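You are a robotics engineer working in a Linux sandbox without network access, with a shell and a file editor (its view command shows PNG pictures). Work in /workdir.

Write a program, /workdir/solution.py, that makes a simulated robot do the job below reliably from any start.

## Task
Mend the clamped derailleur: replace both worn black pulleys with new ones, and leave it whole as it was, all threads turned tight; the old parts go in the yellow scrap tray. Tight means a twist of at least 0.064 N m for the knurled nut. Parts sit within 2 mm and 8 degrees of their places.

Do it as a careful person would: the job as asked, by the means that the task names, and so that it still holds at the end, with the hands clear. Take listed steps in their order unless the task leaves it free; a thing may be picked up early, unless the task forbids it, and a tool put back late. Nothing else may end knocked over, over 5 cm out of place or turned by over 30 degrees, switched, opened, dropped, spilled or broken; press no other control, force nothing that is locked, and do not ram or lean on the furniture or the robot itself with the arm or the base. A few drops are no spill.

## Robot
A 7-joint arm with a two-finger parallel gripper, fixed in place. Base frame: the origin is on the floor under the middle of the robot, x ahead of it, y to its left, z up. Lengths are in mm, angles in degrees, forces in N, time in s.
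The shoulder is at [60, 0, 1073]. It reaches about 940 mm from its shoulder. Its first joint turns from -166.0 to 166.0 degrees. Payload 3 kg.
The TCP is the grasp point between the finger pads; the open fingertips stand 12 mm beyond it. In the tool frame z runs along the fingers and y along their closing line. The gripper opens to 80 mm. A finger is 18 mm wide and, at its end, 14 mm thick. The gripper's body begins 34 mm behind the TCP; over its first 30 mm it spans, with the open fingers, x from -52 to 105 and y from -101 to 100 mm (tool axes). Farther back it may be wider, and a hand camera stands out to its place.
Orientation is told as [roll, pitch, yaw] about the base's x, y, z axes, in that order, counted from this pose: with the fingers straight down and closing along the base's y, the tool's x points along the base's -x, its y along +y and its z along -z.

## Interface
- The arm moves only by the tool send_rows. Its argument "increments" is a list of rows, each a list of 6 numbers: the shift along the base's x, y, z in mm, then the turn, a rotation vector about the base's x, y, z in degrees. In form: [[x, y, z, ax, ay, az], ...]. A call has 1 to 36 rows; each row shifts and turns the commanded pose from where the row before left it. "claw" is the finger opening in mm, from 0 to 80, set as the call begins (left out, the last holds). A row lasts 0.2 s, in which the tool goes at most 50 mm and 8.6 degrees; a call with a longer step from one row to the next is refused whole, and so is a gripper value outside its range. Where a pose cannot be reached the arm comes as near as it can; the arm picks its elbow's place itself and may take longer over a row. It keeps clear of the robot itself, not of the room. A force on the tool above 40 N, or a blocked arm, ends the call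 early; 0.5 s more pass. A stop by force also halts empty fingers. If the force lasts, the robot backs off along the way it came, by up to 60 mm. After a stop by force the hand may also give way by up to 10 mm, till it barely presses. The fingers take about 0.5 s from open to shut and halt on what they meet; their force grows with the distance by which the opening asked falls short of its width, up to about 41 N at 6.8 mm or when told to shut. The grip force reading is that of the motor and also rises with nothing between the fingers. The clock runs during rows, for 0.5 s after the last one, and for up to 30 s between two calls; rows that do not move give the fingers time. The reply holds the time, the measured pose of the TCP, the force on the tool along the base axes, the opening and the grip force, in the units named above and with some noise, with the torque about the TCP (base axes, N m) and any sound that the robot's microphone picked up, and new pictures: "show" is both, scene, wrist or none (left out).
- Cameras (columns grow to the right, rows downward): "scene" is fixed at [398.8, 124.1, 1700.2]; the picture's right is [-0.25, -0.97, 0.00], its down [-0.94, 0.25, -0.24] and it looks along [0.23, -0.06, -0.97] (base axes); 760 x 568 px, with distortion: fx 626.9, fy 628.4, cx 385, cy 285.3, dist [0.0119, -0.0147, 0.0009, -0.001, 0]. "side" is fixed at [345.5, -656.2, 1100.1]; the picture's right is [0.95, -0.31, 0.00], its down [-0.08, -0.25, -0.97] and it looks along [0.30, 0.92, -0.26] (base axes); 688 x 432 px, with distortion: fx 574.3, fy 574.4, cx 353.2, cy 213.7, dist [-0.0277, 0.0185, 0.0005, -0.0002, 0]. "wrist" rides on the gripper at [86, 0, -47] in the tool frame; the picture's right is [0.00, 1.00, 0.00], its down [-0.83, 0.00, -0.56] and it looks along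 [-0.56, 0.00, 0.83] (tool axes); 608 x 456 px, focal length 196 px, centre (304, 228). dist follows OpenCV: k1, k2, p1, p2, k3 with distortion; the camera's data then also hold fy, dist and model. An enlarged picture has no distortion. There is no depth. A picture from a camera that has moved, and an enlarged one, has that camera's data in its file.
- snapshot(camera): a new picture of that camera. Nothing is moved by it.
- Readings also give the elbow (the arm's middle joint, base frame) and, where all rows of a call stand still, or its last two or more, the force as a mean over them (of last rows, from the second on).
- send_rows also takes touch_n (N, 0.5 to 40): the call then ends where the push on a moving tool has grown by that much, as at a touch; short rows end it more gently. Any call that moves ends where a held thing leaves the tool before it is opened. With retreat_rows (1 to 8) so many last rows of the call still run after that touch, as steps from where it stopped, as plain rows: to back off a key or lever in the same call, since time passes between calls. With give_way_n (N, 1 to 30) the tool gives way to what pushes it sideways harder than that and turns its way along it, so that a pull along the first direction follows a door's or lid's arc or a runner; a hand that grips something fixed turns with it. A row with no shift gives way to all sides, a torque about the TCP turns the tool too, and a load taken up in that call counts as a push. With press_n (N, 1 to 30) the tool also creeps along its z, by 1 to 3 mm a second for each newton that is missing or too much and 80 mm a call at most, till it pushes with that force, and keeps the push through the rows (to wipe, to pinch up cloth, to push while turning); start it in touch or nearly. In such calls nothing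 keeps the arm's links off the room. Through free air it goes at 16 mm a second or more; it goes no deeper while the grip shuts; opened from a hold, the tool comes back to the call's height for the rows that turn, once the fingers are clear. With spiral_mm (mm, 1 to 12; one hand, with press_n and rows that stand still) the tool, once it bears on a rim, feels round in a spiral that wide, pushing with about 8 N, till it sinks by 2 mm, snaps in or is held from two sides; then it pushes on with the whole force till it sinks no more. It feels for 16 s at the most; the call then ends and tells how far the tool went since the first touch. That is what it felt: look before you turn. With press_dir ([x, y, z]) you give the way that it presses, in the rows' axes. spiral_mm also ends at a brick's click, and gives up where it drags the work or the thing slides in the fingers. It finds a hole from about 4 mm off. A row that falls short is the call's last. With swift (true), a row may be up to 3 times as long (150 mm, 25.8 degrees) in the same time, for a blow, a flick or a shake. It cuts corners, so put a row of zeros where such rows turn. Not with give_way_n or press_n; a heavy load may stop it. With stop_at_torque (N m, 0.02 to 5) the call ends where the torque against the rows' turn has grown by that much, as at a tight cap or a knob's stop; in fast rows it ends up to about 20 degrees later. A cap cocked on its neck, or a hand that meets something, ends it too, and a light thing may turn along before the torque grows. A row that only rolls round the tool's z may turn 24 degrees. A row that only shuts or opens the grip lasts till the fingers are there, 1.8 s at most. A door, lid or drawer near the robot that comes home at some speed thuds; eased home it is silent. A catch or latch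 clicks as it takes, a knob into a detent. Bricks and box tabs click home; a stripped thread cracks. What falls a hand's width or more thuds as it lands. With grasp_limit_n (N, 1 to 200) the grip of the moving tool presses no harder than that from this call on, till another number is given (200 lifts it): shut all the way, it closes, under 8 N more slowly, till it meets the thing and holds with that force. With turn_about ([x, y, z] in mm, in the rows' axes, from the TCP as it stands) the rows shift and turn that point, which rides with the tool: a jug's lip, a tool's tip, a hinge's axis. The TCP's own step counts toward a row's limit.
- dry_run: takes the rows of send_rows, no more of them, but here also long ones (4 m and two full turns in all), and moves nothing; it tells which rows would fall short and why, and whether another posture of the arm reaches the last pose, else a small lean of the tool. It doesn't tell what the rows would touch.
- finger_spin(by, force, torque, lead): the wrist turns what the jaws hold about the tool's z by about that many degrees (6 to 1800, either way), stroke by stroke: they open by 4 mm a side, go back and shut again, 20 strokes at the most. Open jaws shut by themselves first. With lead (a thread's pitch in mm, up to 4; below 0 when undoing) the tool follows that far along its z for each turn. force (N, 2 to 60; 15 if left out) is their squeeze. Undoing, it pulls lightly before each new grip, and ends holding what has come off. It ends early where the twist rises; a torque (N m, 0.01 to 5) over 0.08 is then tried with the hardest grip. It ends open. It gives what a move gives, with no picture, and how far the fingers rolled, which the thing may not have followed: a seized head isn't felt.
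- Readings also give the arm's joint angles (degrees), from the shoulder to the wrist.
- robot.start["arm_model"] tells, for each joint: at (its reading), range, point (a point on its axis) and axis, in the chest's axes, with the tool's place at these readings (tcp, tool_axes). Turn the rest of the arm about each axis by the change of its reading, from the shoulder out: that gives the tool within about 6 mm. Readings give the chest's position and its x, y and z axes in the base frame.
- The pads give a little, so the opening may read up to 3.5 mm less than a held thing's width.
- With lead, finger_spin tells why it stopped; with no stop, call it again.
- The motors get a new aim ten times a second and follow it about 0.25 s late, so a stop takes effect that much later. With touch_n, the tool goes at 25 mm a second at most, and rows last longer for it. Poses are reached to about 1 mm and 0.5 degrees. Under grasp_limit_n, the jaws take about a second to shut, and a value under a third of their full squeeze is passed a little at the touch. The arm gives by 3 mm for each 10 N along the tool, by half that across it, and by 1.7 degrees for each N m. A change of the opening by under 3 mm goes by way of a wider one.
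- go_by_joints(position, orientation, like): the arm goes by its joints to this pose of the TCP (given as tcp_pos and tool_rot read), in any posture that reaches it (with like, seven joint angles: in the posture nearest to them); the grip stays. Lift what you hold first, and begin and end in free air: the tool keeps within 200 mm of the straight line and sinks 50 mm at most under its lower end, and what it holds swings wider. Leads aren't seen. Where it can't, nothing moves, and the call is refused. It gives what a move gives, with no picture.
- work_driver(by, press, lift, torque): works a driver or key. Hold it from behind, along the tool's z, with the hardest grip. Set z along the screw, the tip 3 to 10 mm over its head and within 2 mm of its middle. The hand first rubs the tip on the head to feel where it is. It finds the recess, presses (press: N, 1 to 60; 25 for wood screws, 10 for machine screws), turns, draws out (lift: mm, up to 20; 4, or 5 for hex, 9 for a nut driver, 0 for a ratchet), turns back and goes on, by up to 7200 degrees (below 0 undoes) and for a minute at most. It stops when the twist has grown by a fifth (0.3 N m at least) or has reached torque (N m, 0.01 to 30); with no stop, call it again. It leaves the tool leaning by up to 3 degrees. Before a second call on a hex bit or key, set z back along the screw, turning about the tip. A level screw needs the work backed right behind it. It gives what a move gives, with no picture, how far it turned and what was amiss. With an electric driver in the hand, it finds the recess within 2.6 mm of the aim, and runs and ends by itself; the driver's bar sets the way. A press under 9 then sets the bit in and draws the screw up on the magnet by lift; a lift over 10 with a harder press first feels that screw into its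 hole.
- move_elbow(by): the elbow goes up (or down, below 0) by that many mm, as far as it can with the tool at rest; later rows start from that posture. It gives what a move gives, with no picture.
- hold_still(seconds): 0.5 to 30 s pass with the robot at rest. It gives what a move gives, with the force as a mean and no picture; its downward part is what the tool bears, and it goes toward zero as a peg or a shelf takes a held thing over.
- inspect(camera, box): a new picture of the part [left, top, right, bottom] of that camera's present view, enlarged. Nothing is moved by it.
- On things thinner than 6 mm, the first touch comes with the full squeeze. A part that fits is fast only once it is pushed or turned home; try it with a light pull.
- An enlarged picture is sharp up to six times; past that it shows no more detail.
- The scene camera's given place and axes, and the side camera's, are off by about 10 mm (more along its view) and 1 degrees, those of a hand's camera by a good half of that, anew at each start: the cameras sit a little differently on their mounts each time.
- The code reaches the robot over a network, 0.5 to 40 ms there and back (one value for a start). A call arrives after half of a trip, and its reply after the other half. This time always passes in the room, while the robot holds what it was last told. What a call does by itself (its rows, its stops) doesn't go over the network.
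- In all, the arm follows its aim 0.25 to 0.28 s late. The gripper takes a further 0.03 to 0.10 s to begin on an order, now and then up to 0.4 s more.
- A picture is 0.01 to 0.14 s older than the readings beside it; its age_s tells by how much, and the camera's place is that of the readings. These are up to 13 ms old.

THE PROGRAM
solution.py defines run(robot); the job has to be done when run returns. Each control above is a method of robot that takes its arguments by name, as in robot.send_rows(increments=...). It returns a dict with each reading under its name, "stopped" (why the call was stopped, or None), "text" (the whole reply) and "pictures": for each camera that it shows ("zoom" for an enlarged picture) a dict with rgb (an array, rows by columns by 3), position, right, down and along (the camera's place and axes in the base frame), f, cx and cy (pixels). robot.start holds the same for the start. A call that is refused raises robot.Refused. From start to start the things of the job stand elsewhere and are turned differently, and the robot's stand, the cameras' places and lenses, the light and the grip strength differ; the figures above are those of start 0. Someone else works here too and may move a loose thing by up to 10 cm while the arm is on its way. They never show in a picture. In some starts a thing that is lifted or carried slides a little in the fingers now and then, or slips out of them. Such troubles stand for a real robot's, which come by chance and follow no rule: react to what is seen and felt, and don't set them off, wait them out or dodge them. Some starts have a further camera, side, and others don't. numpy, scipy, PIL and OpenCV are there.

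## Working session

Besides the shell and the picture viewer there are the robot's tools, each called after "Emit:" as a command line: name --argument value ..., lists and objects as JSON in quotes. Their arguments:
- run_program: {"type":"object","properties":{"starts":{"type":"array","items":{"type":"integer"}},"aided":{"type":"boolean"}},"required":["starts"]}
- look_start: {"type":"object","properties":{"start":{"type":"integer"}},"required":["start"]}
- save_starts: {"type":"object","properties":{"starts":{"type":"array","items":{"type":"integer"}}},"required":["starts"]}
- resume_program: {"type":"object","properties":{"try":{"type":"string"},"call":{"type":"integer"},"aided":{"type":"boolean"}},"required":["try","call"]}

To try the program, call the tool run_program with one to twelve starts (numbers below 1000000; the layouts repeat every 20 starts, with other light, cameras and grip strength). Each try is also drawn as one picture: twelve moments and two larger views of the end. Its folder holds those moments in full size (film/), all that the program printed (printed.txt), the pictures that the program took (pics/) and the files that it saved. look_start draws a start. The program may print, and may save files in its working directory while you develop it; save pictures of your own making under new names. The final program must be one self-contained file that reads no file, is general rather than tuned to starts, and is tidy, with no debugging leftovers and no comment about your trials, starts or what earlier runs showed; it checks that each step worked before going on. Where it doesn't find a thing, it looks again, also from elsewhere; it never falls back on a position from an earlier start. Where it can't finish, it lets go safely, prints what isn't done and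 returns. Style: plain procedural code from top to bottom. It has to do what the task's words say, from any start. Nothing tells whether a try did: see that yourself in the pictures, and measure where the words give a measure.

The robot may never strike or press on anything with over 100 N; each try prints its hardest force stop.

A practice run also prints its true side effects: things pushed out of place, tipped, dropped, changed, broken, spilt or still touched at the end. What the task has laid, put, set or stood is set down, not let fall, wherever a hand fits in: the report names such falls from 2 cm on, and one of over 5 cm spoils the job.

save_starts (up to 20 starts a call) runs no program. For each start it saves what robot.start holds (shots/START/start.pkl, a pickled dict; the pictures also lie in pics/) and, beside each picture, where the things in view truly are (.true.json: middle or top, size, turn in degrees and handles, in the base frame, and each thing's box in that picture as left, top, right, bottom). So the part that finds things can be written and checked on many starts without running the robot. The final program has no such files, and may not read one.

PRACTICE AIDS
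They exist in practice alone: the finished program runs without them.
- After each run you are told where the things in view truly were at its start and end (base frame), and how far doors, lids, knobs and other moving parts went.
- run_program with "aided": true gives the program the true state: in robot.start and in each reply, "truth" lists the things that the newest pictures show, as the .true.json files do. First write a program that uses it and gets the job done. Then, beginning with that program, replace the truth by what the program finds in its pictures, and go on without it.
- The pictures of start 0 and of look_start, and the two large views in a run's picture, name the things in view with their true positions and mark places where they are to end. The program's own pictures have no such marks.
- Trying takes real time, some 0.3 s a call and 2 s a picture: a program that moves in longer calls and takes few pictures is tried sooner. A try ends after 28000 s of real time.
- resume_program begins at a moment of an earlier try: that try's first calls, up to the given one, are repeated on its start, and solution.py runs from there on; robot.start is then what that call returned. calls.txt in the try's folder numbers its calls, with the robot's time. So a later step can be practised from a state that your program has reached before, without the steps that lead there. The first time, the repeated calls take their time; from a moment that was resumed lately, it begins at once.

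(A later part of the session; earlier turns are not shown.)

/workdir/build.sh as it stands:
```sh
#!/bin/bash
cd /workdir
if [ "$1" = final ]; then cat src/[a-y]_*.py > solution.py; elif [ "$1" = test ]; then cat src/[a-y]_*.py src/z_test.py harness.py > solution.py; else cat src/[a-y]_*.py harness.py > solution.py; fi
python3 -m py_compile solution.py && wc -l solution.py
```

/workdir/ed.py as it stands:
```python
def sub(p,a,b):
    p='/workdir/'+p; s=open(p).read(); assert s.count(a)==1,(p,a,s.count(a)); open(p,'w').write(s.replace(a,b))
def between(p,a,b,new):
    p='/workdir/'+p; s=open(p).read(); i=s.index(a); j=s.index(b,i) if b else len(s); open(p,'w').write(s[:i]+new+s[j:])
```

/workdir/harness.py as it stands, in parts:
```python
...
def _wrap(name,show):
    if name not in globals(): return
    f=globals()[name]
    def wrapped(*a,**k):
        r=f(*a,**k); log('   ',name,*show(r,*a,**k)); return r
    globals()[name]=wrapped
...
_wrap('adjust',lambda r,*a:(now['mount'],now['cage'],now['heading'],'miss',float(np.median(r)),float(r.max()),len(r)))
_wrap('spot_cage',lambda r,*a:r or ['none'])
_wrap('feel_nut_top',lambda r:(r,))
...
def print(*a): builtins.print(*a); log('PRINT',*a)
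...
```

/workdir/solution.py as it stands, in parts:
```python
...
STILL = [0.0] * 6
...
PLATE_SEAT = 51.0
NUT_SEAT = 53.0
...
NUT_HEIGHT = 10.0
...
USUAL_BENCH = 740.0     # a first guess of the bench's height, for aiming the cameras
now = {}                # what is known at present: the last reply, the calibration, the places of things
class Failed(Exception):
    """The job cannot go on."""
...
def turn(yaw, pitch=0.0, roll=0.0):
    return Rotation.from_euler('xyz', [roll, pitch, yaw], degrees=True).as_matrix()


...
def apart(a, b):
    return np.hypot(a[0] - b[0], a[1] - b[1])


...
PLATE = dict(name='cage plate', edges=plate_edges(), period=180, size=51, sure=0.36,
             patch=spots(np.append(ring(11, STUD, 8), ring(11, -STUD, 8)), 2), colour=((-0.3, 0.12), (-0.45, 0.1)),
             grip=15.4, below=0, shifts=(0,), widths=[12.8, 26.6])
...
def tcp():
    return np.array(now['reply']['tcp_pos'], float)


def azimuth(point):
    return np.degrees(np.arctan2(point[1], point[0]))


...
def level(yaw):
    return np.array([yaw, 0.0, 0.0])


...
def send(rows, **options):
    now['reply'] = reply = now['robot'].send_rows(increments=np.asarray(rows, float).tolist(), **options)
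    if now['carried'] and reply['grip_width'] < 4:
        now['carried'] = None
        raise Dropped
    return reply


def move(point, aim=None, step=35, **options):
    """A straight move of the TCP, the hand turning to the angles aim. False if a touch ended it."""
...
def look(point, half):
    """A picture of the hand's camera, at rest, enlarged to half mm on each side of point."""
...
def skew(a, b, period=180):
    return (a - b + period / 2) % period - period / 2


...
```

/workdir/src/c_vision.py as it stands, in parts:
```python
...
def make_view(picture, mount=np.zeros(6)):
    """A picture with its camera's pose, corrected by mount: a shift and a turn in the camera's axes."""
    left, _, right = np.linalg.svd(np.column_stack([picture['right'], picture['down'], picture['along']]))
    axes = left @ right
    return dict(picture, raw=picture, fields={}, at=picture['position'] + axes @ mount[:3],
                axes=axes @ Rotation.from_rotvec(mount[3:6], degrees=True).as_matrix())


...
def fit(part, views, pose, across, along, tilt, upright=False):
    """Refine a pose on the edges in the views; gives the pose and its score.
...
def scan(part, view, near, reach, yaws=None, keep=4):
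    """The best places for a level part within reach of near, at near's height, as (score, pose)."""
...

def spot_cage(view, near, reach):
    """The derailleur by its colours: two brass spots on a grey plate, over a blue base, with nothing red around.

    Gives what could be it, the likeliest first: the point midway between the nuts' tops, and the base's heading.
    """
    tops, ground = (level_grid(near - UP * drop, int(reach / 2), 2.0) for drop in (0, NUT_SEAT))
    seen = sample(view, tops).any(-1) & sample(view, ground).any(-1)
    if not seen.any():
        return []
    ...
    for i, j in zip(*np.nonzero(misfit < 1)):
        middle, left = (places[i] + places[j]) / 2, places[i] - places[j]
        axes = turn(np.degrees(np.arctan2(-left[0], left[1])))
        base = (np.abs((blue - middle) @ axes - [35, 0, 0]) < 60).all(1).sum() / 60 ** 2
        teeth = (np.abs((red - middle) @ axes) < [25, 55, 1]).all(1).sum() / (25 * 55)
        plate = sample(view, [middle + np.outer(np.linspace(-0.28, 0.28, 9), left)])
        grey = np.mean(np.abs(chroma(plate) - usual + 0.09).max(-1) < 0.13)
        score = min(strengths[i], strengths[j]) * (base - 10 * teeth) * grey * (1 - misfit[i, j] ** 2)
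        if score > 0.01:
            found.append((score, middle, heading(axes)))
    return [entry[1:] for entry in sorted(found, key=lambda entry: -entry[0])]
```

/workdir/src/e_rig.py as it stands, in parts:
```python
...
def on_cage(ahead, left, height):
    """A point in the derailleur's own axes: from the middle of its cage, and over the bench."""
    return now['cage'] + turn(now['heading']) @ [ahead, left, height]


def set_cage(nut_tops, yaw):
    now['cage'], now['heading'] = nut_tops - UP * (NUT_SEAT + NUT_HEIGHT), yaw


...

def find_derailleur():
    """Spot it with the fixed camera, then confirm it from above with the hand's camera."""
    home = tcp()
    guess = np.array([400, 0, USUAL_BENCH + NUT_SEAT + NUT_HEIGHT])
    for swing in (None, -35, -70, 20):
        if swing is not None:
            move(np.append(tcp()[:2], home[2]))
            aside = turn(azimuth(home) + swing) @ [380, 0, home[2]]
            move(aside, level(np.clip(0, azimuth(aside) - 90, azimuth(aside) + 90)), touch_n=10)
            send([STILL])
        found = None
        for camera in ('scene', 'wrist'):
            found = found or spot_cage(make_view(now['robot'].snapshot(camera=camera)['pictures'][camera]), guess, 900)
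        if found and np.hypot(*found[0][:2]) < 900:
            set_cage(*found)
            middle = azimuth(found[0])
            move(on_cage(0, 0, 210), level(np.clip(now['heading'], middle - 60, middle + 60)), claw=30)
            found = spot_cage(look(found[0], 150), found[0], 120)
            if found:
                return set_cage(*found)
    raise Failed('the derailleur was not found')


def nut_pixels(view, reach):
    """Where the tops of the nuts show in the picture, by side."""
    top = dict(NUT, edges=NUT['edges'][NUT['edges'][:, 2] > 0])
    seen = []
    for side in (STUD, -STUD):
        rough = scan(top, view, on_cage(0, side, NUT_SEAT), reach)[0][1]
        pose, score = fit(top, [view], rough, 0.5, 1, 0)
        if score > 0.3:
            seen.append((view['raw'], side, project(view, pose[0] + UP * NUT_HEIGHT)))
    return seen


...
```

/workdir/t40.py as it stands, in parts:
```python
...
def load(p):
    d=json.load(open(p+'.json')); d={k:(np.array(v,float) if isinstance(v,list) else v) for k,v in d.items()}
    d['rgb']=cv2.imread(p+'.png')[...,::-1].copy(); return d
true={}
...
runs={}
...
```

```bash
cd /workdir && python3 - <<'E'
from ed import *
sub('src/c_vision.py','def spot_cage(view, near, reach):','def spot_cage(view, near, reach, least):')
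sub('src/c_vision.py','        if score > 0.01:\n','        if score > least:\n')
between('src/e_rig.py','def find_derailleur','def nut_pixels','''def confirm_cage(near, rough_yaw):
    """Look down at a place with the hand's camera, and note the derailleur if the outline of its plate shows there."""
    set_cage(near, rough_yaw)
    move(on_cage(0, 0, 210), level(np.clip(rough_yaw, azimuth(near) - 60, azimuth(near) + 60)), claw=30, touch_n=None)
    view = look(near, 150)
    for nut_tops, yaw in spot_cage(view, near, 120, 0.006)[:12]:
        set_cage(nut_tops, yaw)
        rough = scan(PLATE, view, on_cage(0, 0, PLATE_SEAT), 14, yaw + np.arange(82, 99, 4))[0][1]
        if fit(PLATE, [view], rough, 1, 6, 2)[1] > 0.48:
            return True
    return False


def find_derailleur():
    """Spot it with the fixed camera or the hand's, swinging the arm out of the way if need be, and confirm it."""
    home = tcp()
    guess = np.array([400, 0, USUAL_BENCH + NUT_SEAT + NUT_HEIGHT])
    for swing in (None, -35, -70, 20):
        if swing is not None:
            move(np.append(tcp()[:2], home[2]))
            aside = turn(azimuth(home) + swing) @ [380, 0, home[2]]
            move(aside, level(np.clip(0, azimuth(aside) - 90, azimuth(aside) + 90)), touch_n=10)
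            send([STILL])
        for camera in ('scene', 'wrist'):
            view = make_view(now['robot'].snapshot(camera=camera)['pictures'][camera])
            found = spot_cage(view, guess, 900, 0.02)
            if found and np.hypot(*found[0][0][:2]) < 900 and confirm_cage(*found[0]):
                return
    raise Failed('the derailleur was not found')


'''.replace(', touch_n=None',''))
sub('harness.py',"_wrap('spot_cage',lambda r,*a:r or ['none'])","_wrap('spot_cage',lambda r,*a:r[0] if r else ['none'])")
E
grep -n "def make_view" -A6 src/c_vision.py; ./build.sh final; awk 'length>120' solution.py; cat > t42.py <<'E'
from t40 import load,true,runs
import solution as S, glob, numpy as np
S.move=lambda *a,**k:True
bad=0;err=[]
for s,r in sorted(runs.items()):
    c,h=true[s%20]
    v=S.make_view(load(sorted(glob.glob(r+'/pics/00[3-6]_zoom.png'))[0][:-4]))
    S.look=lambda *a:v
    for off in ([0,0,8],[-21,3,8],[13,-24,8]):
        ok=S.confirm_cage(c+off,h)
        e=(S.apart(S.now['cage'],c),abs(S.skew(S.now['heading'],h,360))); err.append(e)
        if not ok or e[0]>13 or e[1]>5: print(s,off,ok,e)
print(len(err),np.max(err,0))
E
time python3 t42.py
```

```text
3:def make_view(picture, mount=np.zeros(6)):
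4-    """A picture with its camera's pose, corrected by mount: a shift and a turn in the camera's axes."""
5-    left, _, right = np.linalg.svd(np.column_stack([picture['right'], picture['down'], picture['along']]))
6-    axes = left @ right
7-    return dict(picture, raw=picture, fields={}, at=picture['position'] + axes @ mount[:3],
8-                axes=axes @ Rotation.from_rotvec(mount[3:6], degrees=True).as_matrix())
9-
1295 solution.py
291 [12.08304597  3.17983012]
real	1m4.316s
user	1m3.020s
sys	0m1.484s
```

Emit:
run_program --starts '[91,100,101,102,103,104,105,106,107,108,109,110]'

```text
start 91: the program ran to its end; ended at 832 s after 575 calls; force stops 0; side effects: none; picture: runs/053_start91/film.png
truly, at the start (base frame, mm): cage plate middle [668.0, 245.0, 795.0], turned -90.0 degrees; new red pulley middle [622.0, 133.0, 762.0], turned -90.0 degrees; new red pulley middle [622.0, 57.0, 762.0], turned -90.0 degrees; knurled nut middle [668.0, 281.0, 798.0], turned -90.0 degrees; knurled nut middle [668.0, 209.0, 798.0], turned -90.0 degrees; worn black pulley middle [668.0, 281.0, 787.0], turned -90.0 degrees; worn black pulley middle [668.0, 209.0, 787.0], turned -90.0 degrees; yellow scrap tray top [708.0, 400.0, 744.0], turned -90.0 degrees; yellow scrap tray middle [708.0, 400.0, 753.0], turned -90.0 degrees; peg board middle [672.0, 94.0, 751.0], turned -90.0 degrees
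truly, at the end (base frame, mm): cage plate middle [668.0, 245.0, 795.0], turned -90.0 degrees; new red pulley middle [668.0, 281.0, 787.0], turned -50.0 degrees; new red pulley middle [668.0, 209.0, 787.0], turned -115.0 degrees; knurled nut middle [668.0, 281.0, 798.0], turned 13.0 degrees; knurled nut middle [668.0, 209.0, 798.0], turned 14.0 degrees; worn black pulley middle [737.0, 390.0, 748.0], turned -120.0 degrees; worn black pulley middle [696.0, 398.0, 749.0], turned -91.0 degrees; yellow scrap tray top [713.0, 398.0, 744.0], turned -90.0 degrees; yellow scrap tray middle [713.0, 398.0, 753.0], turned -90.0 degrees; peg board middle [672.0, 95.0, 751.0], turned -90.0 degrees; leaflet middle [948.0, 157.0, 873.0], turned -91.0 degrees; shiny twenty-five-tooth sprocket middle [705.0, -40.0, 799.0], turned -90.0 degrees; shiny eighteen-tooth sprocket middle [656.0, -40.0, 785.0], turned -90.0 degrees; shiny twenty-two-tooth sprocket middle [752.0, -40.0, 793.0], turned -90.0 degrees; shiny fourteen-tooth sprocket middle [608.0, -40.0, 777.0], turned -90.0 degrees; shiny thirty-two-tooth sprocket middle [801.0, -40.0, 813.0], turned -90.0 degrees
Done: new pulleys fitted, both nuts tight, worn pulleys in the tray.

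start 100: the program ran to its end; ended at 832 s after 563 calls; force stops 0; side effects: none; picture: runs/053_start100/film.png
truly, at the start (base frame, mm): cage plate middle [668.0, 95.0, 795.0], turned -90.0 degrees; new red pulley middle [536.0, -18.0, 762.0], turned -89.0 degrees; new red pulley middle [537.0, -94.0, 762.0], turned -89.0 degrees; knurled nut middle [668.0, 131.0, 798.0], turned -90.0 degrees; knurled nut middle [668.0, 59.0, 798.0], turned -90.0 degrees; worn black pulley middle [668.0, 131.0, 787.0], turned -90.0 degrees; worn black pulley middle [668.0, 59.0, 787.0], turned -90.0 degrees; yellow scrap tray top [639.0, 225.0, 747.0], turned -5.0 degrees; peg board middle [586.0, -55.0, 751.0], turned -89.0 degrees; shiny fourteen-tooth sprocket middle [608.0, -190.0, 777.0], turned -90.0 degrees; shiny eighteen-tooth sprocket middle [656.0, -190.0, 785.0], turned -90.0 degrees; shiny twenty-five-tooth sprocket middle [705.0, -190.0, 799.0], turned -90.0 degrees; yellow scrap tray middle [639.0, 226.0, 756.0], turned -5.0 degrees
truly, at the end (base frame, mm): cage plate middle [668.0, 95.0, 795.0], turned -90.0 degrees; new red pulley middle [668.0, 131.0, 787.0], turned -130.0 degrees; new red pulley middle [668.0, 59.0, 787.0], turned 11.0 degrees; knurled nut middle [668.0, 131.0, 798.0], turned 77.0 degrees; knurled nut middle [668.0, 59.0, 798.0], turned 17.0 degrees; worn black pulley middle [636.0, 197.0, 754.0], turned 129.0 degrees; worn black pulley middle [637.0, 226.0, 753.0], turned -49.0 degrees; yellow scrap tray top [637.0, 223.0, 747.0], turned -4.0 degrees; yellow scrap tray middle [637.0, 224.0, 756.0], turned -4.0 degrees; peg board middle [586.0, -55.0, 751.0], turned -89.0 degrees; leaflet middle [946.0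, 47.0, 873.0], turned -91.0 degrees; shiny eighteen-tooth sprocket middle [656.0, -190.0, 785.0], turned -90.0 degrees; shiny twenty-five-tooth sprocket middle [705.0, -190.0, 799.0], turned -90.0 degrees; shiny fourteen-tooth sprocket middle [608.0, -190.0, 777.0], turned -90.0 degrees; shiny twenty-two-tooth sprocket middle [752.0, -190.0, 793.0], turned -90.0 degrees; slotted block middle [703.0, -190.0, 751.0], turned -90.0 degrees
Done: new pulleys fitted, both nuts tight, worn pulleys in the tray.

start 101: the program ran to its end; ended at 823 s after 570 calls; force stops 0; side effects: none; picture: runs/053_start101/film.png
truly, at the start (base frame, mm): cage plate middle [618.0, 195.0, 795.0], turned -90.0 degrees; new red pulley middle [545.0, 92.0, 762.0], turned -91.0 degrees; new red pulley middle [543.0, 16.0, 762.0], turned -91.0 degrees; knurled nut middle [618.0, 231.0, 798.0], turned -90.0 degrees; knurled nut middle [618.0, 159.0, 798.0], turned -90.0 degrees; worn black pulley middle [618.0, 231.0, 787.0], turned -90.0 degrees; worn black pulley middle [618.0, 159.0, 787.0], turned -90.0 degrees; yellow scrap tray top [658.0, 350.0, 744.0], turned -90.0 degrees
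truly, at the end (base frame, mm): cage plate middle [618.0, 195.0, 795.0], turned -90.0 degrees; new red pulley middle [618.0, 231.0, 787.0], turned -65.0 degrees; new red pulley middle [618.0, 159.0, 787.0], turned -130.0 degrees; knurled nut middle [618.0, 231.0, 798.0], turned 9.0 degrees; knurled nut middle [618.0, 159.0, 798.0], turned 12.0 degrees; worn black pulley middle [684.0, 339.0, 748.0], turned -110.0 degrees; worn black pulley middle [641.0, 349.0, 749.0], turned -90.0 degrees; yellow scrap tray top [662.0, 348.0, 744.0], turned -90.0 degrees; yellow scrap tray middle [662.0, 348.0, 753.0], turned -90.0 degrees; peg board middle [594.0, 53.0, 751.0], turned -91.0 degrees; leaflet middle [912.0, 171.0, 873.0], turned -92.0 degrees; shiny twenty-five-tooth sprocket middle [655.0, -90.0, 799.0], turned -90.0 degrees; shiny eighteen-tooth sprocket middle [606.0, -90.0, 785.0], turned -90.0 degrees; shiny twenty-two-tooth sprocket middle [702.0, -90.0, 793.0], turned -90.0 degrees; shiny fourteen-tooth sprocket middle [558.0, -90.0, 777.0], turned -90.0 degrees; shiny thirty-two-tooth sprocket middle [751.0, -90.0, 813.0], turned -90.0 degrees
Done: new pulleys fitted, both nuts tight, worn pulleys in the tray.

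start 102: the program ran to its end; ended at 835 s after 580 calls; force stops 0; side effects: none; picture: runs/053_start102/film.png
truly, at the start (base frame, mm): cage plate middle [618.0, 145.0, 795.0], turned -90.0 degrees; new red pulley middle [557.0, 38.0, 762.0], turned -89.0 degrees; new red pulley middle [557.0, -37.0, 762.0], turned -89.0 degrees; knurled nut middle [618.0, 181.0, 798.0], turned -90.0 degrees; knurled nut middle [618.0, 109.0, 798.0], turned -90.0 degrees; worn black pulley middle [618.0, 181.0, 787.0], turned -90.0 degrees; worn black pulley middle [618.0, 109.0, 787.0], turned -90.0 degrees; yellow scrap tray top [523.0, 165.0, 747.0], turned 126.0 degrees; shiny fourteen-tooth sprocket middle [558.0, -140.0, 777.0], turned -90.0 degrees; peg board middle [607.0, 1.0, 751.0], turned -89.0 degrees; shiny eighteen-tooth sprocket middle [606.0, -140.0, 785.0], turned -90.0 degrees; yellow scrap tray middle [522.0, 165.0, 756.0], turned 126.0 degrees; shiny twenty-five-tooth sprocket middle [655.0, -140.0, 799.0], turned -90.0 degrees; slotted block middle [653.0, -140.0, 751.0], turned -90.0 degrees; shiny twenty-two-tooth sprocket middle [702.0, -140.0, 793.0], turned -90.0 degrees; sprocket spacer middle [557.0, -262.0, 767.0], turned -90.0 degrees
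truly, at the end (base frame, mm): cage plate middle [618.0, 145.0, 795.0], turned -90.0 degrees; new red pulley middle [618.0, 181.0, 787.0], turned -99.0 degrees; new red pulley middle [618.0, 109.0, 787.0], turned -131.0 degrees; knurled nut middle [618.0, 181.0, 798.0], turned 89.0 degrees; knurled nut middle [618.0, 109.0, 798.0], turned 13.0 degrees; worn black pulley middle [548.0, 183.0, 753.0], turned 176.0 degrees; worn black pulley middle [511.0, 151.0, 751.0], turned -36.0 degrees; yellow scrap tray top [523.0, 167.0, 747.0], turned 124.0 degrees; yellow scrap tray middle [522.0, 167.0, 756.0], turned 124.0 degrees; peg board middle [607.0, 1.0, 751.0], turned -89.0 degrees; shiny fourteen-tooth sprocket middle [558.0, -140.0, 777.0], turned -90.0 degrees; shiny eighteen-tooth sprocket middle [606.0, -140.0, 785.0], turned -90.0 degrees; shiny twenty-five-tooth sprocket middle [655.0, -140.0, 799.0], turned -90.0 degrees; slotted block middle [653.0, -140.0, 751.0], turned -90.0 degrees; shiny twenty-two-tooth sprocket middle [702.0, -140.0, 793.0], turned -90.0 degrees; shiny thirty-two-tooth sprocket middle [751.0, -140.0, 813.0], turned -90.0 degrees
Done: new pulleys fitted, both nuts tight, worn pulleys in the tray.

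start 103: the program ran to its end; ended at 833 s after 580 calls; force stops 0; side effects: none; picture: runs/053_start103/film.png
truly, at the start (base frame, mm): cage plate middle [668.0, 195.0, 795.0], turned -90.0 degrees; new red pulley middle [554.0, 91.0, 762.0], turned -95.0 degrees; new red pulley middle [548.0, 16.0, 762.0], turned -95.0 degrees; knurled nut middle [668.0, 231.0, 798.0], turned -90.0 degrees; knurled nut middle [668.0, 159.0, 798.0], turned -90.0 degrees; worn black pulley middle [668.0, 231.0, 787.0], turned -90.0 degrees; worn black pulley middle [668.0, 159.0, 787.0], turned -90.0 degrees; yellow scrap tray top [708.0, 350.0, 744.0], turned -90.0 degrees; peg board middle [601.0, 49.0, 751.0], turned -95.0 degrees; shiny fourteen-tooth sprocket middle [608.0, -90.0, 777.0], turned -90.0 degrees; shiny eighteen-tooth sprocket middle [656.0, -90.0, 785.0], turned -90.0 degrees
truly, at the end (base frame, mm): cage plate middle [668.0, 195.0, 795.0], turned -90.0 degrees; new red pulley middle [668.0, 231.0, 787.0], turned -79.0 degrees; new red pulley middle [668.0, 159.0, 787.0], turned -98.0 degrees; knurled nut middle [668.0, 231.0, 798.0], turned 13.0 degrees; knurled nut middle [668.0, 159.0, 798.0], turned 7.0 degrees; worn black pulley middle [728.0, 342.0, 748.0], turned -91.0 degrees; worn black pulley middle [685.0, 341.0, 749.0], turned -115.0 degrees; yellow scrap tray top [706.0, 350.0, 744.0], turned -90.0 degrees; yellow scrap tray middle [706.0, 350.0, 753.0], turned -90.0 degrees; peg board middle [601.0, 49.0, 751.0], turned -95.0 degrees; leaflet middle [974.0, 112.0, 873.0], turned -91.0 degrees; shiny twenty-five-tooth sprocket middle [705.0, -90.0, 799.0], turned -90.0 degrees; shiny eighteen-tooth sprocket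 middle [656.0, -90.0, 785.0], turned -90.0 degrees; shiny twenty-two-tooth sprocket middle [752.0, -90.0, 793.0], turned -90.0 degrees; shiny fourteen-tooth sprocket middle [608.0, -90.0, 777.0], turned -90.0 degrees; shiny thirty-two-tooth sprocket middle [801.0, -90.0, 813.0], turned -90.0 degrees
Done: new pulleys fitted, both nuts tight, worn pulleys in the tray.

start 104: the program ran to its end; ended at 865 s after 592 calls; force stops 0; side effects: none; picture: runs/053_start104/film.png
truly, at the start (base frame, mm): cage plate middle [504.0, -370.0, 795.0], turned -135.0 degrees; new red pulley middle [386.0, -401.0, 762.0], turned -138.0 degrees; new red pulley middle [329.0, -452.0, 762.0], turned -138.0 degrees; knurled nut middle [530.0, -344.0, 798.0], turned -135.0 degrees; knurled nut middle [479.0, -395.0, 798.0], turned -135.0 degrees; worn black pulley middle [530.0, -344.0, 787.0], turned -135.0 degrees; worn black pulley middle [479.0, -395.0, 787.0], turned -135.0 degrees; yellow scrap tray top [642.0, -288.0, 744.0], turned -135.0 degrees; yellow scrap tray middle [642.0, -288.0, 753.0], turned -135.0 degrees
truly, at the end (base frame, mm): cage plate middle [504.0, -370.0, 795.0], turned -135.0 degrees; new red pulley middle [530.0, -344.0, 787.0], turned -110.0 degrees; new red pulley middle [478.0, -396.0, 787.0], turned 168.0 degrees; knurled nut middle [530.0, -344.0, 798.0], turned -38.0 degrees; knurled nut middle [479.0, -395.0, 798.0], turned -35.0 degrees; worn black pulley middle [656.0, -314.0, 748.0], turned -164.0 degrees; worn black pulley middle [630.0, -278.0, 749.0], turned -134.0 degrees; yellow scrap tray top [644.0, -292.0, 744.0], turned -135.0 degrees; yellow scrap tray middle [644.0, -292.0, 753.0],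 turned -135.0 degrees; peg board middle [391.0, -463.0, 751.0], turned -138.0 degrees; leaflet middle [707.0, -582.0, 873.0], turned -136.0 degrees; shiny twenty-five-tooth sprocket middle [329.0, -597.0, 799.0], turned -135.0 degrees; shiny eighteen-tooth sprocket middle [294.0, -563.0, 785.0], turned -135.0 degrees; shiny twenty-two-tooth sprocket middle [362.0, -631.0, 793.0], turned -135.0 degrees; shiny fourteen-tooth sprocket middle [260.0, -529.0, 777.0], turned -135.0 degrees; shiny thirty-two-tooth sprocket middle [397.0, -666.0, 813.0], turned -135.0 degrees
Done: new pulleys fitted, both nuts tight, worn pulleys in the tray.

start 105: the program ran to its end; ended at 840 s after 559 calls; force stops 0; side effects: none; picture: runs/053_start105/film.png
truly, at the start (base frame, mm): cage plate middle [668.0, 195.0, 795.0], turned -90.0 degrees; new red pulley middle [623.0, 83.0, 762.0], turned -92.0 degrees; new red pulley middle [621.0, 7.0, 762.0], turned -92.0 degrees; knurled nut middle [668.0, 231.0, 798.0], turned -90.0 degrees; knurled nut middle [668.0, 159.0, 798.0], turned -90.0 degrees; worn black pulley middle [668.0, 231.0, 787.0], turned -90.0 degrees; worn black pulley middle [668.0, 159.0, 787.0], turned -90.0 degrees; yellow scrap tray top [677.0, 323.0, 747.0], turned 171.0 degrees; shiny fourteen-tooth sprocket middle [608.0, -90.0, 777.0], turned -90.0 degrees; shiny eighteen-tooth sprocket middle [656.0, -90.0, 785.0], turned -90.0 degrees; peg board middle [672.0, 43.0, 751.0], turned -92.0 degrees; shiny twenty-five-tooth sprocket middle [705.0, -90.0, 799.0], turned -90.0 degrees; slotted block middle [703.0, -90.0, 751.0], turned -90.0 degrees; shiny twenty-two-tooth sprocket middle [752.0, -90.0, 793.0], turned -90.0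 degrees; sprocket spacer middle [607.0, -212.0, 767.0], turned -90.0 degrees; shiny thirty-two-tooth sprocket middle [801.0, -90.0, 813.0], turned -90.0 degrees
truly, at the end (base frame, mm): cage plate middle [668.0, 195.0, 795.0], turned -90.0 degrees; new red pulley middle [668.0, 231.0, 787.0], turned -99.0 degrees; new red pulley middle [668.0, 159.0, 787.0], turned -116.0 degrees; knurled nut middle [668.0, 231.0, 798.0], turned 81.0 degrees; knurled nut middle [668.0, 159.0, 798.0], turned 17.0 degrees; worn black pulley middle [669.0, 291.0, 753.0], turned 127.0 degrees; worn black pulley middle [676.0, 332.0, 752.0], turned -46.0 degrees; yellow scrap tray top [674.0, 320.0, 747.0], turned 171.0 degrees; yellow scrap tray middle [674.0, 320.0, 756.0], turned 171.0 degrees; peg board middle [672.0, 43.0, 751.0], turned -92.0 degrees; leaflet middle [970.0, 176.0, 873.0], turned -94.0 degrees; shiny twenty-five-tooth sprocket middle [705.0, -90.0, 799.0], turned -90.0 degrees; shiny eighteen-tooth sprocket middle [656.0, -90.0, 785.0], turned -90.0 degrees; shiny twenty-two-tooth sprocket middle [752.0, -90.0, 793.0], turned -90.0 degrees; shiny fourteen-tooth sprocket middle [608.0, -90.0, 777.0], turned -90.0 degrees; shiny thirty-two-tooth sprocket middle [801.0, -90.0, 813.0], turned -90.0 degrees
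Done: new pulleys fitted, both nuts tight, worn pulleys in the tray.

start 106: the program ran to its end; ended at 801 s after 559 calls; force stops 0; side effects: none; picture: runs/053_start106/film.png
truly, at the start (base frame, mm): cage plate middle [668.0, 195.0, 795.0], turned -90.0 degrees; new red pulley middle [591.0, 103.0, 762.0], turned -100.0 degrees; new red pulley middle [577.0, 29.0, 762.0], turned -100.0 degrees; knurled nut middle [668.0, 231.0, 798.0], turned -90.0 degrees; knurled nut middle [668.0, 159.0, 798.0], turned -90.0 degrees; worn black pulley middle [668.0, 231.0, 787.0], turned -90.0 degrees; worn black pulley middle [668.0, 159.0, 787.0], turned -90.0 degrees; yellow scrap tray top [708.0, 350.0, 744.0], turned -90.0 degrees
truly, at the end (base frame, mm): cage plate middle [668.0, 195.0, 795.0], turned -90.0 degrees; new red pulley middle [668.0, 232.0, 787.0], turned -50.0 degrees; new red pulley middle [668.0, 159.0, 787.0], turned -168.0 degrees; knurled nut middle [668.0, 231.0, 798.0], turned -2.0 degrees; knurled nut middle [668.0, 159.0, 798.0], turned 2.0 degrees; worn black pulley middle [733.0, 343.0, 748.0], turned -91.0 degrees; worn black pulley middle [694.0, 341.0, 749.0], turned -89.0 degrees; yellow scrap tray top [713.0, 350.0, 744.0], turned -90.0 degrees; yellow scrap tray middle [713.0, 350.0, 753.0], turned -90.0 degrees; peg board middle [633.0, 57.0, 751.0], turned -100.0 degrees; leaflet middle [956.0, 127.0, 873.0], turned -82.0 degrees; shiny twenty-five-tooth sprocket middle [705.0, -90.0, 799.0], turned -90.0 degrees; shiny eighteen-tooth sprocket middle [656.0, -90.0, 785.0], turned -90.0 degrees; shiny twenty-two-tooth sprocket middle [752.0, -90.0, 793.0], turned -90.0 degrees; shiny fourteen-tooth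 sprocket middle [608.0, -90.0, 777.0], turned -90.0 degrees; shiny thirty-two-tooth sprocket middle [801.0, -90.0, 813.0], turned -90.0 degrees
Done: new pulleys fitted, both nuts tight, worn pulleys in the tray.

start 107: the program ran to its end; ended at 876 s after 602 calls; force stops 0; side effects: none; picture: runs/053_start107/film.png
truly, at the start (base frame, mm): cage plate middle [618.0, 195.0, 795.0], turned -90.0 degrees; new red pulley middle [570.0, 84.0, 762.0], turned -94.0 degrees; new red pulley middle [564.0, 8.0, 762.0], turned -94.0 degrees; knurled nut middle [618.0, 231.0, 798.0], turned -90.0 degrees; knurled nut middle [618.0, 159.0, 798.0], turned -90.0 degrees; worn black pulley middle [618.0, 231.0, 787.0], turned -90.0 degrees; worn black pulley middle [618.0, 159.0, 787.0], turned -90.0 degrees; yellow scrap tray top [530.0, 242.0, 744.0], turned 8.0 degrees; yellow scrap tray middle [530.0, 242.0, 753.0], turned 8.0 degrees
truly, at the end (base frame, mm): cage plate middle [618.0, 195.0, 795.0], turned -90.0 degrees; new red pulley middle [618.0, 231.0, 787.0], turned -99.0 degrees; new red pulley middle [618.0, 159.0, 787.0], turned -131.0 degrees; knurled nut middle [618.0, 231.0, 798.0], turned 3.0 degrees; knurled nut middle [618.0, 159.0, 798.0], turned 107.0 degrees; worn black pulley middle [525.0, 264.0, 748.0], turned 142.0 degrees; worn black pulley middle [534.0, 216.0, 748.0], turned -37.0 degrees; yellow scrap tray top [529.0, 239.0, 744.0], turned 7.0 degrees; yellow scrap tray middle [529.0, 239.0, 753.0], turned 7.0 degrees; peg board middle [617.0, 42.0, 751.0], turned -94.0 degrees; shiny fourteen-tooth sprocket middle [558.0, -90.0, 777.0], turned -90.0 degrees; shiny eighteen-tooth sprocket middle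 [606.0, -90.0, 785.0], turned -90.0 degrees; shiny twenty-five-tooth sprocket middle [655.0, -90.0, 799.0], turned -90.0 degrees; slotted block middle [653.0, -90.0, 751.0], turned -90.0 degrees; shiny twenty-two-tooth sprocket middle [702.0, -90.0, 793.0], turned -90.0 degrees; leaflet middle [917.0, 188.0, 873.0], turned -86.0 degrees
Done: new pulleys fitted, both nuts tight, worn pulleys in the tray.

start 108: the program ran to its end; ended at 889 s after 603 calls; force stops 0; side effects: none; picture: runs/053_start108/film.png
truly, at the start (base frame, mm): cage plate middle [718.0, 195.0, 795.0], turned -90.0 degrees; new red pulley middle [620.0, 107.0, 762.0], turned -98.0 degrees; new red pulley middle [609.0, 31.0, 762.0], turned -98.0 degrees; knurled nut middle [718.0, 231.0, 798.0], turned -90.0 degrees; knurled nut middle [718.0, 159.0, 798.0], turned -90.0 degrees; worn black pulley middle [718.0, 231.0, 787.0], turned -90.0 degrees; worn black pulley middle [718.0, 159.0, 787.0], turned -90.0 degrees; yellow scrap tray top [755.0, 323.0, 747.0], turned 31.0 degrees
truly, at the end (base frame, mm): cage plate middle [718.0, 196.0, 795.0], turned -90.0 degrees; new red pulley middle [718.0, 160.0, 787.0], turned -16.0 degrees; new red pulley middle [718.0, 231.0, 787.0], turned -81.0 degrees; knurled nut middle [718.0, 231.0, 798.0], turned -47.0 degrees; knurled nut middle [718.0, 159.0, 798.0], turned 12.0 degrees; worn black pulley middle [735.0, 354.0, 750.0], turned -97.0 degrees; worn black pulley middle [777.0, 311.0, 752.0], turned -145.0 degrees; yellow scrap tray top [758.0, 321.0, 747.0], turned 34.0 degrees; yellow scrap tray middle [758.0, 322.0, 756.0], turned 34.0 degrees; leaflet middle [1031.0, 195.0, 873.0], turned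 -90.0 degrees; peg board middle [664.0, 62.0, 751.0], turned -98.0 degrees; shiny twenty-five-tooth sprocket middle [755.0, -90.0, 799.0], turned -90.0 degrees; shiny thirty-two-tooth sprocket middle [851.0, -90.0, 813.0], turned -90.0 degrees; shiny twenty-two-tooth sprocket middle [802.0, -90.0, 793.0], turned -90.0 degrees; shiny eighteen-tooth sprocket middle [706.0, -90.0, 785.0], turned -90.0 degrees; slotted block middle [753.0, -90.0, 751.0], turned -90.0 degrees
Done: new pulleys fitted, both nuts tight, worn pulleys in the tray.

start 109: the program ran to its end; ended at 1048 s after 705 calls; force stops 0; side effects: none; picture: runs/053_start109/film.png
truly, at the start (base frame, mm): cage plate middle [370.0, 646.0, 795.0], turned -45.0 degrees; new red pulley middle [345.0, 467.0, 762.0], turned -48.0 degrees; new red pulley middle [395.0, 410.0, 762.0], turned -48.0 degrees; knurled nut middle [344.0, 671.0, 798.0], turned -45.0 degrees; knurled nut middle [395.0, 620.0, 798.0], turned -45.0 degrees; worn black pulley middle [344.0, 671.0, 787.0], turned -45.0 degrees; worn black pulley middle [395.0, 620.0, 787.0], turned -45.0 degrees; yellow scrap tray top [272.0, 699.0, 747.0], turned 152.0 degrees
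truly, at the end (base frame, mm): cage plate middle [370.0, 646.0, 795.0], turned -45.0 degrees; new red pulley middle [396.0, 621.0, 787.0], turned 29.0 degrees; new red pulley middle [345.0, 671.0, 787.0], turned -86.0 degrees; knurled nut middle [344.0, 671.0, 798.0], turned -111.0 degrees; knurled nut middle [395.0, 620.0, 798.0], turned 111.0 degrees; worn black pulley middle [285.0, 723.0, 751.0], turned -71.0 degrees; worn black pulley middle [260.0, 679.0, 751.0], turned -161.0 degrees; yellow scrap tray top [274.0, 695.0, 747.0], turned 151.0 degrees; yellow scrap tray middle [273.0, 695.0, 756.0], turned 151.0 degrees; peg board middle [407.0, 472.0, 751.0], turned -48.0 degrees; leaflet middle [613.0, 837.0, 873.0], turned -43.0 degrees; shiny eighteen-tooth sprocket middle [563.0, 436.0, 785.0], turned -45.0 degrees; shiny fourteen-tooth sprocket middle [529.0, 402.0, 777.0], turned -45.0 degrees; shiny twenty-five-tooth sprocket middle [597.0, 470.0, 799.0], turned -45.0 degrees; shiny twenty-two-tooth sprocket middle [631.0, 504.0, 793.0], turned -45.0 degrees; slotted block middle [596.0, 469.0, 751.0], turned -45.0 degrees
Done: new pulleys fitted, both nuts tight, worn pulleys in the tray.

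start 110: the program ran to its end; ended at 806 s after 553 calls; force stops 0; side effects: none; picture: runs/053_start110/film.png
truly, at the start (base frame, mm): cage plate middle [618.0, 245.0, 795.0], turned -90.0 degrees; new red pulley middle [549.0, 133.0, 762.0], turned -88.0 degrees; new red pulley middle [551.0, 57.0, 762.0], turned -88.0 degrees; knurled nut middle [618.0, 281.0, 798.0], turned -90.0 degrees; knurled nut middle [618.0, 209.0, 798.0], turned -90.0 degrees; worn black pulley middle [618.0, 281.0, 787.0], turned -90.0 degrees; worn black pulley middle [618.0, 209.0, 787.0], turned -90.0 degrees; yellow scrap tray top [658.0, 400.0, 744.0], turned -90.0 degrees; yellow scrap tray middle [658.0, 400.0, 753.0], turned -90.0 degrees; peg board middle [600.0, 97.0, 751.0], turned -88.0 degrees
truly, at the end (base frame, mm): cage plate middle [618.0, 245.0, 795.0], turned -90.0 degrees; new red pulley middle [618.0, 281.0, 787.0], turned -66.0 degrees; new red pulley middle [618.0, 209.0, 787.0], turned -131.0 degrees; knurled nut middle [618.0, 281.0, 798.0], turned 7.0 degrees; knurled nut middle [618.0, 209.0, 798.0], turned 13.0 degrees; worn black pulley middle [629.0, 390.0, 748.0], turned -127.0 degrees; worn black pulley middle [677.0, 387.0, 748.0], turned -104.0 degrees; yellow scrap tray top [655.0, 395.0, 744.0], turned -91.0 degrees; yellow scrap tray middle [655.0, 395.0, 753.0], turned -91.0 degrees; leaflet middle [909.0, 205.0, 873.0], turned -96.0 degrees; peg board middle [600.0, 97.0, 751.0], turned -88.0 degrees; shiny twenty-five-tooth sprocket middle [655.0, -40.0, 799.0], turned -90.0 degrees; shiny twenty-two-tooth sprocket middle [702.0, -40.0, 793.0], turned -90.0 degrees; shiny eighteen-tooth sprocket middle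 [606.0, -40.0, 785.0], turned -90.0 degrees; shiny thirty-two-tooth sprocket middle [751.0, -40.0, 813.0], turned -90.0 degrees; shiny fourteen-tooth sprocket middle [558.0, -40.0, 777.0], turned -90.0 degrees
Done: new pulleys fitted, both nuts tight, worn pulleys in the tray.
```

View /workdir/runs/053_start109/film.png

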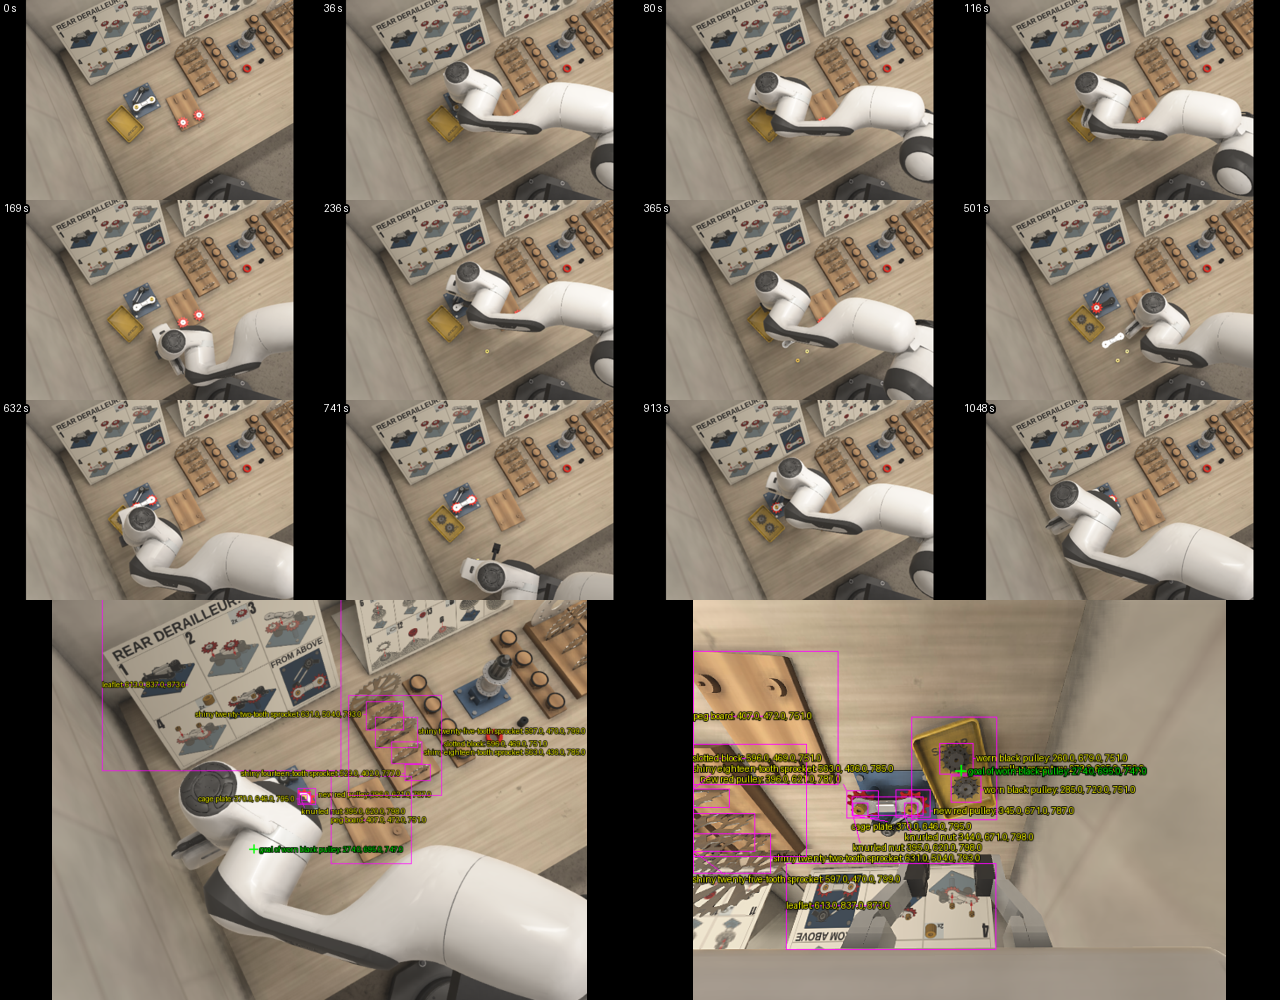

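```bash
cd /workdir && python3 - <<'E'
import cv2,glob,numpy as np,os
r='runs/053_start109'
fs=sorted(glob.glob(r+'/pics/*_zoom.png'))[10:]
ims=[]
for f in fs:
    im=cv2.resize(cv2.imread(f),(176,132),interpolation=cv2.INTER_AREA); cv2.putText(im,os.path.basename(f)[:3],(2,12),0,0.45,(0,0,255),1); ims.append(im)
print(len(fs))
while len(ims)%10: ims.append(np.zeros_like(ims[0]))
cv2.imwrite('/tmp/m.png',np.vstack([np.hstack(ims[i:i+10]) for i in range(0,len(ims),10)]))
E
```

```text
84
```

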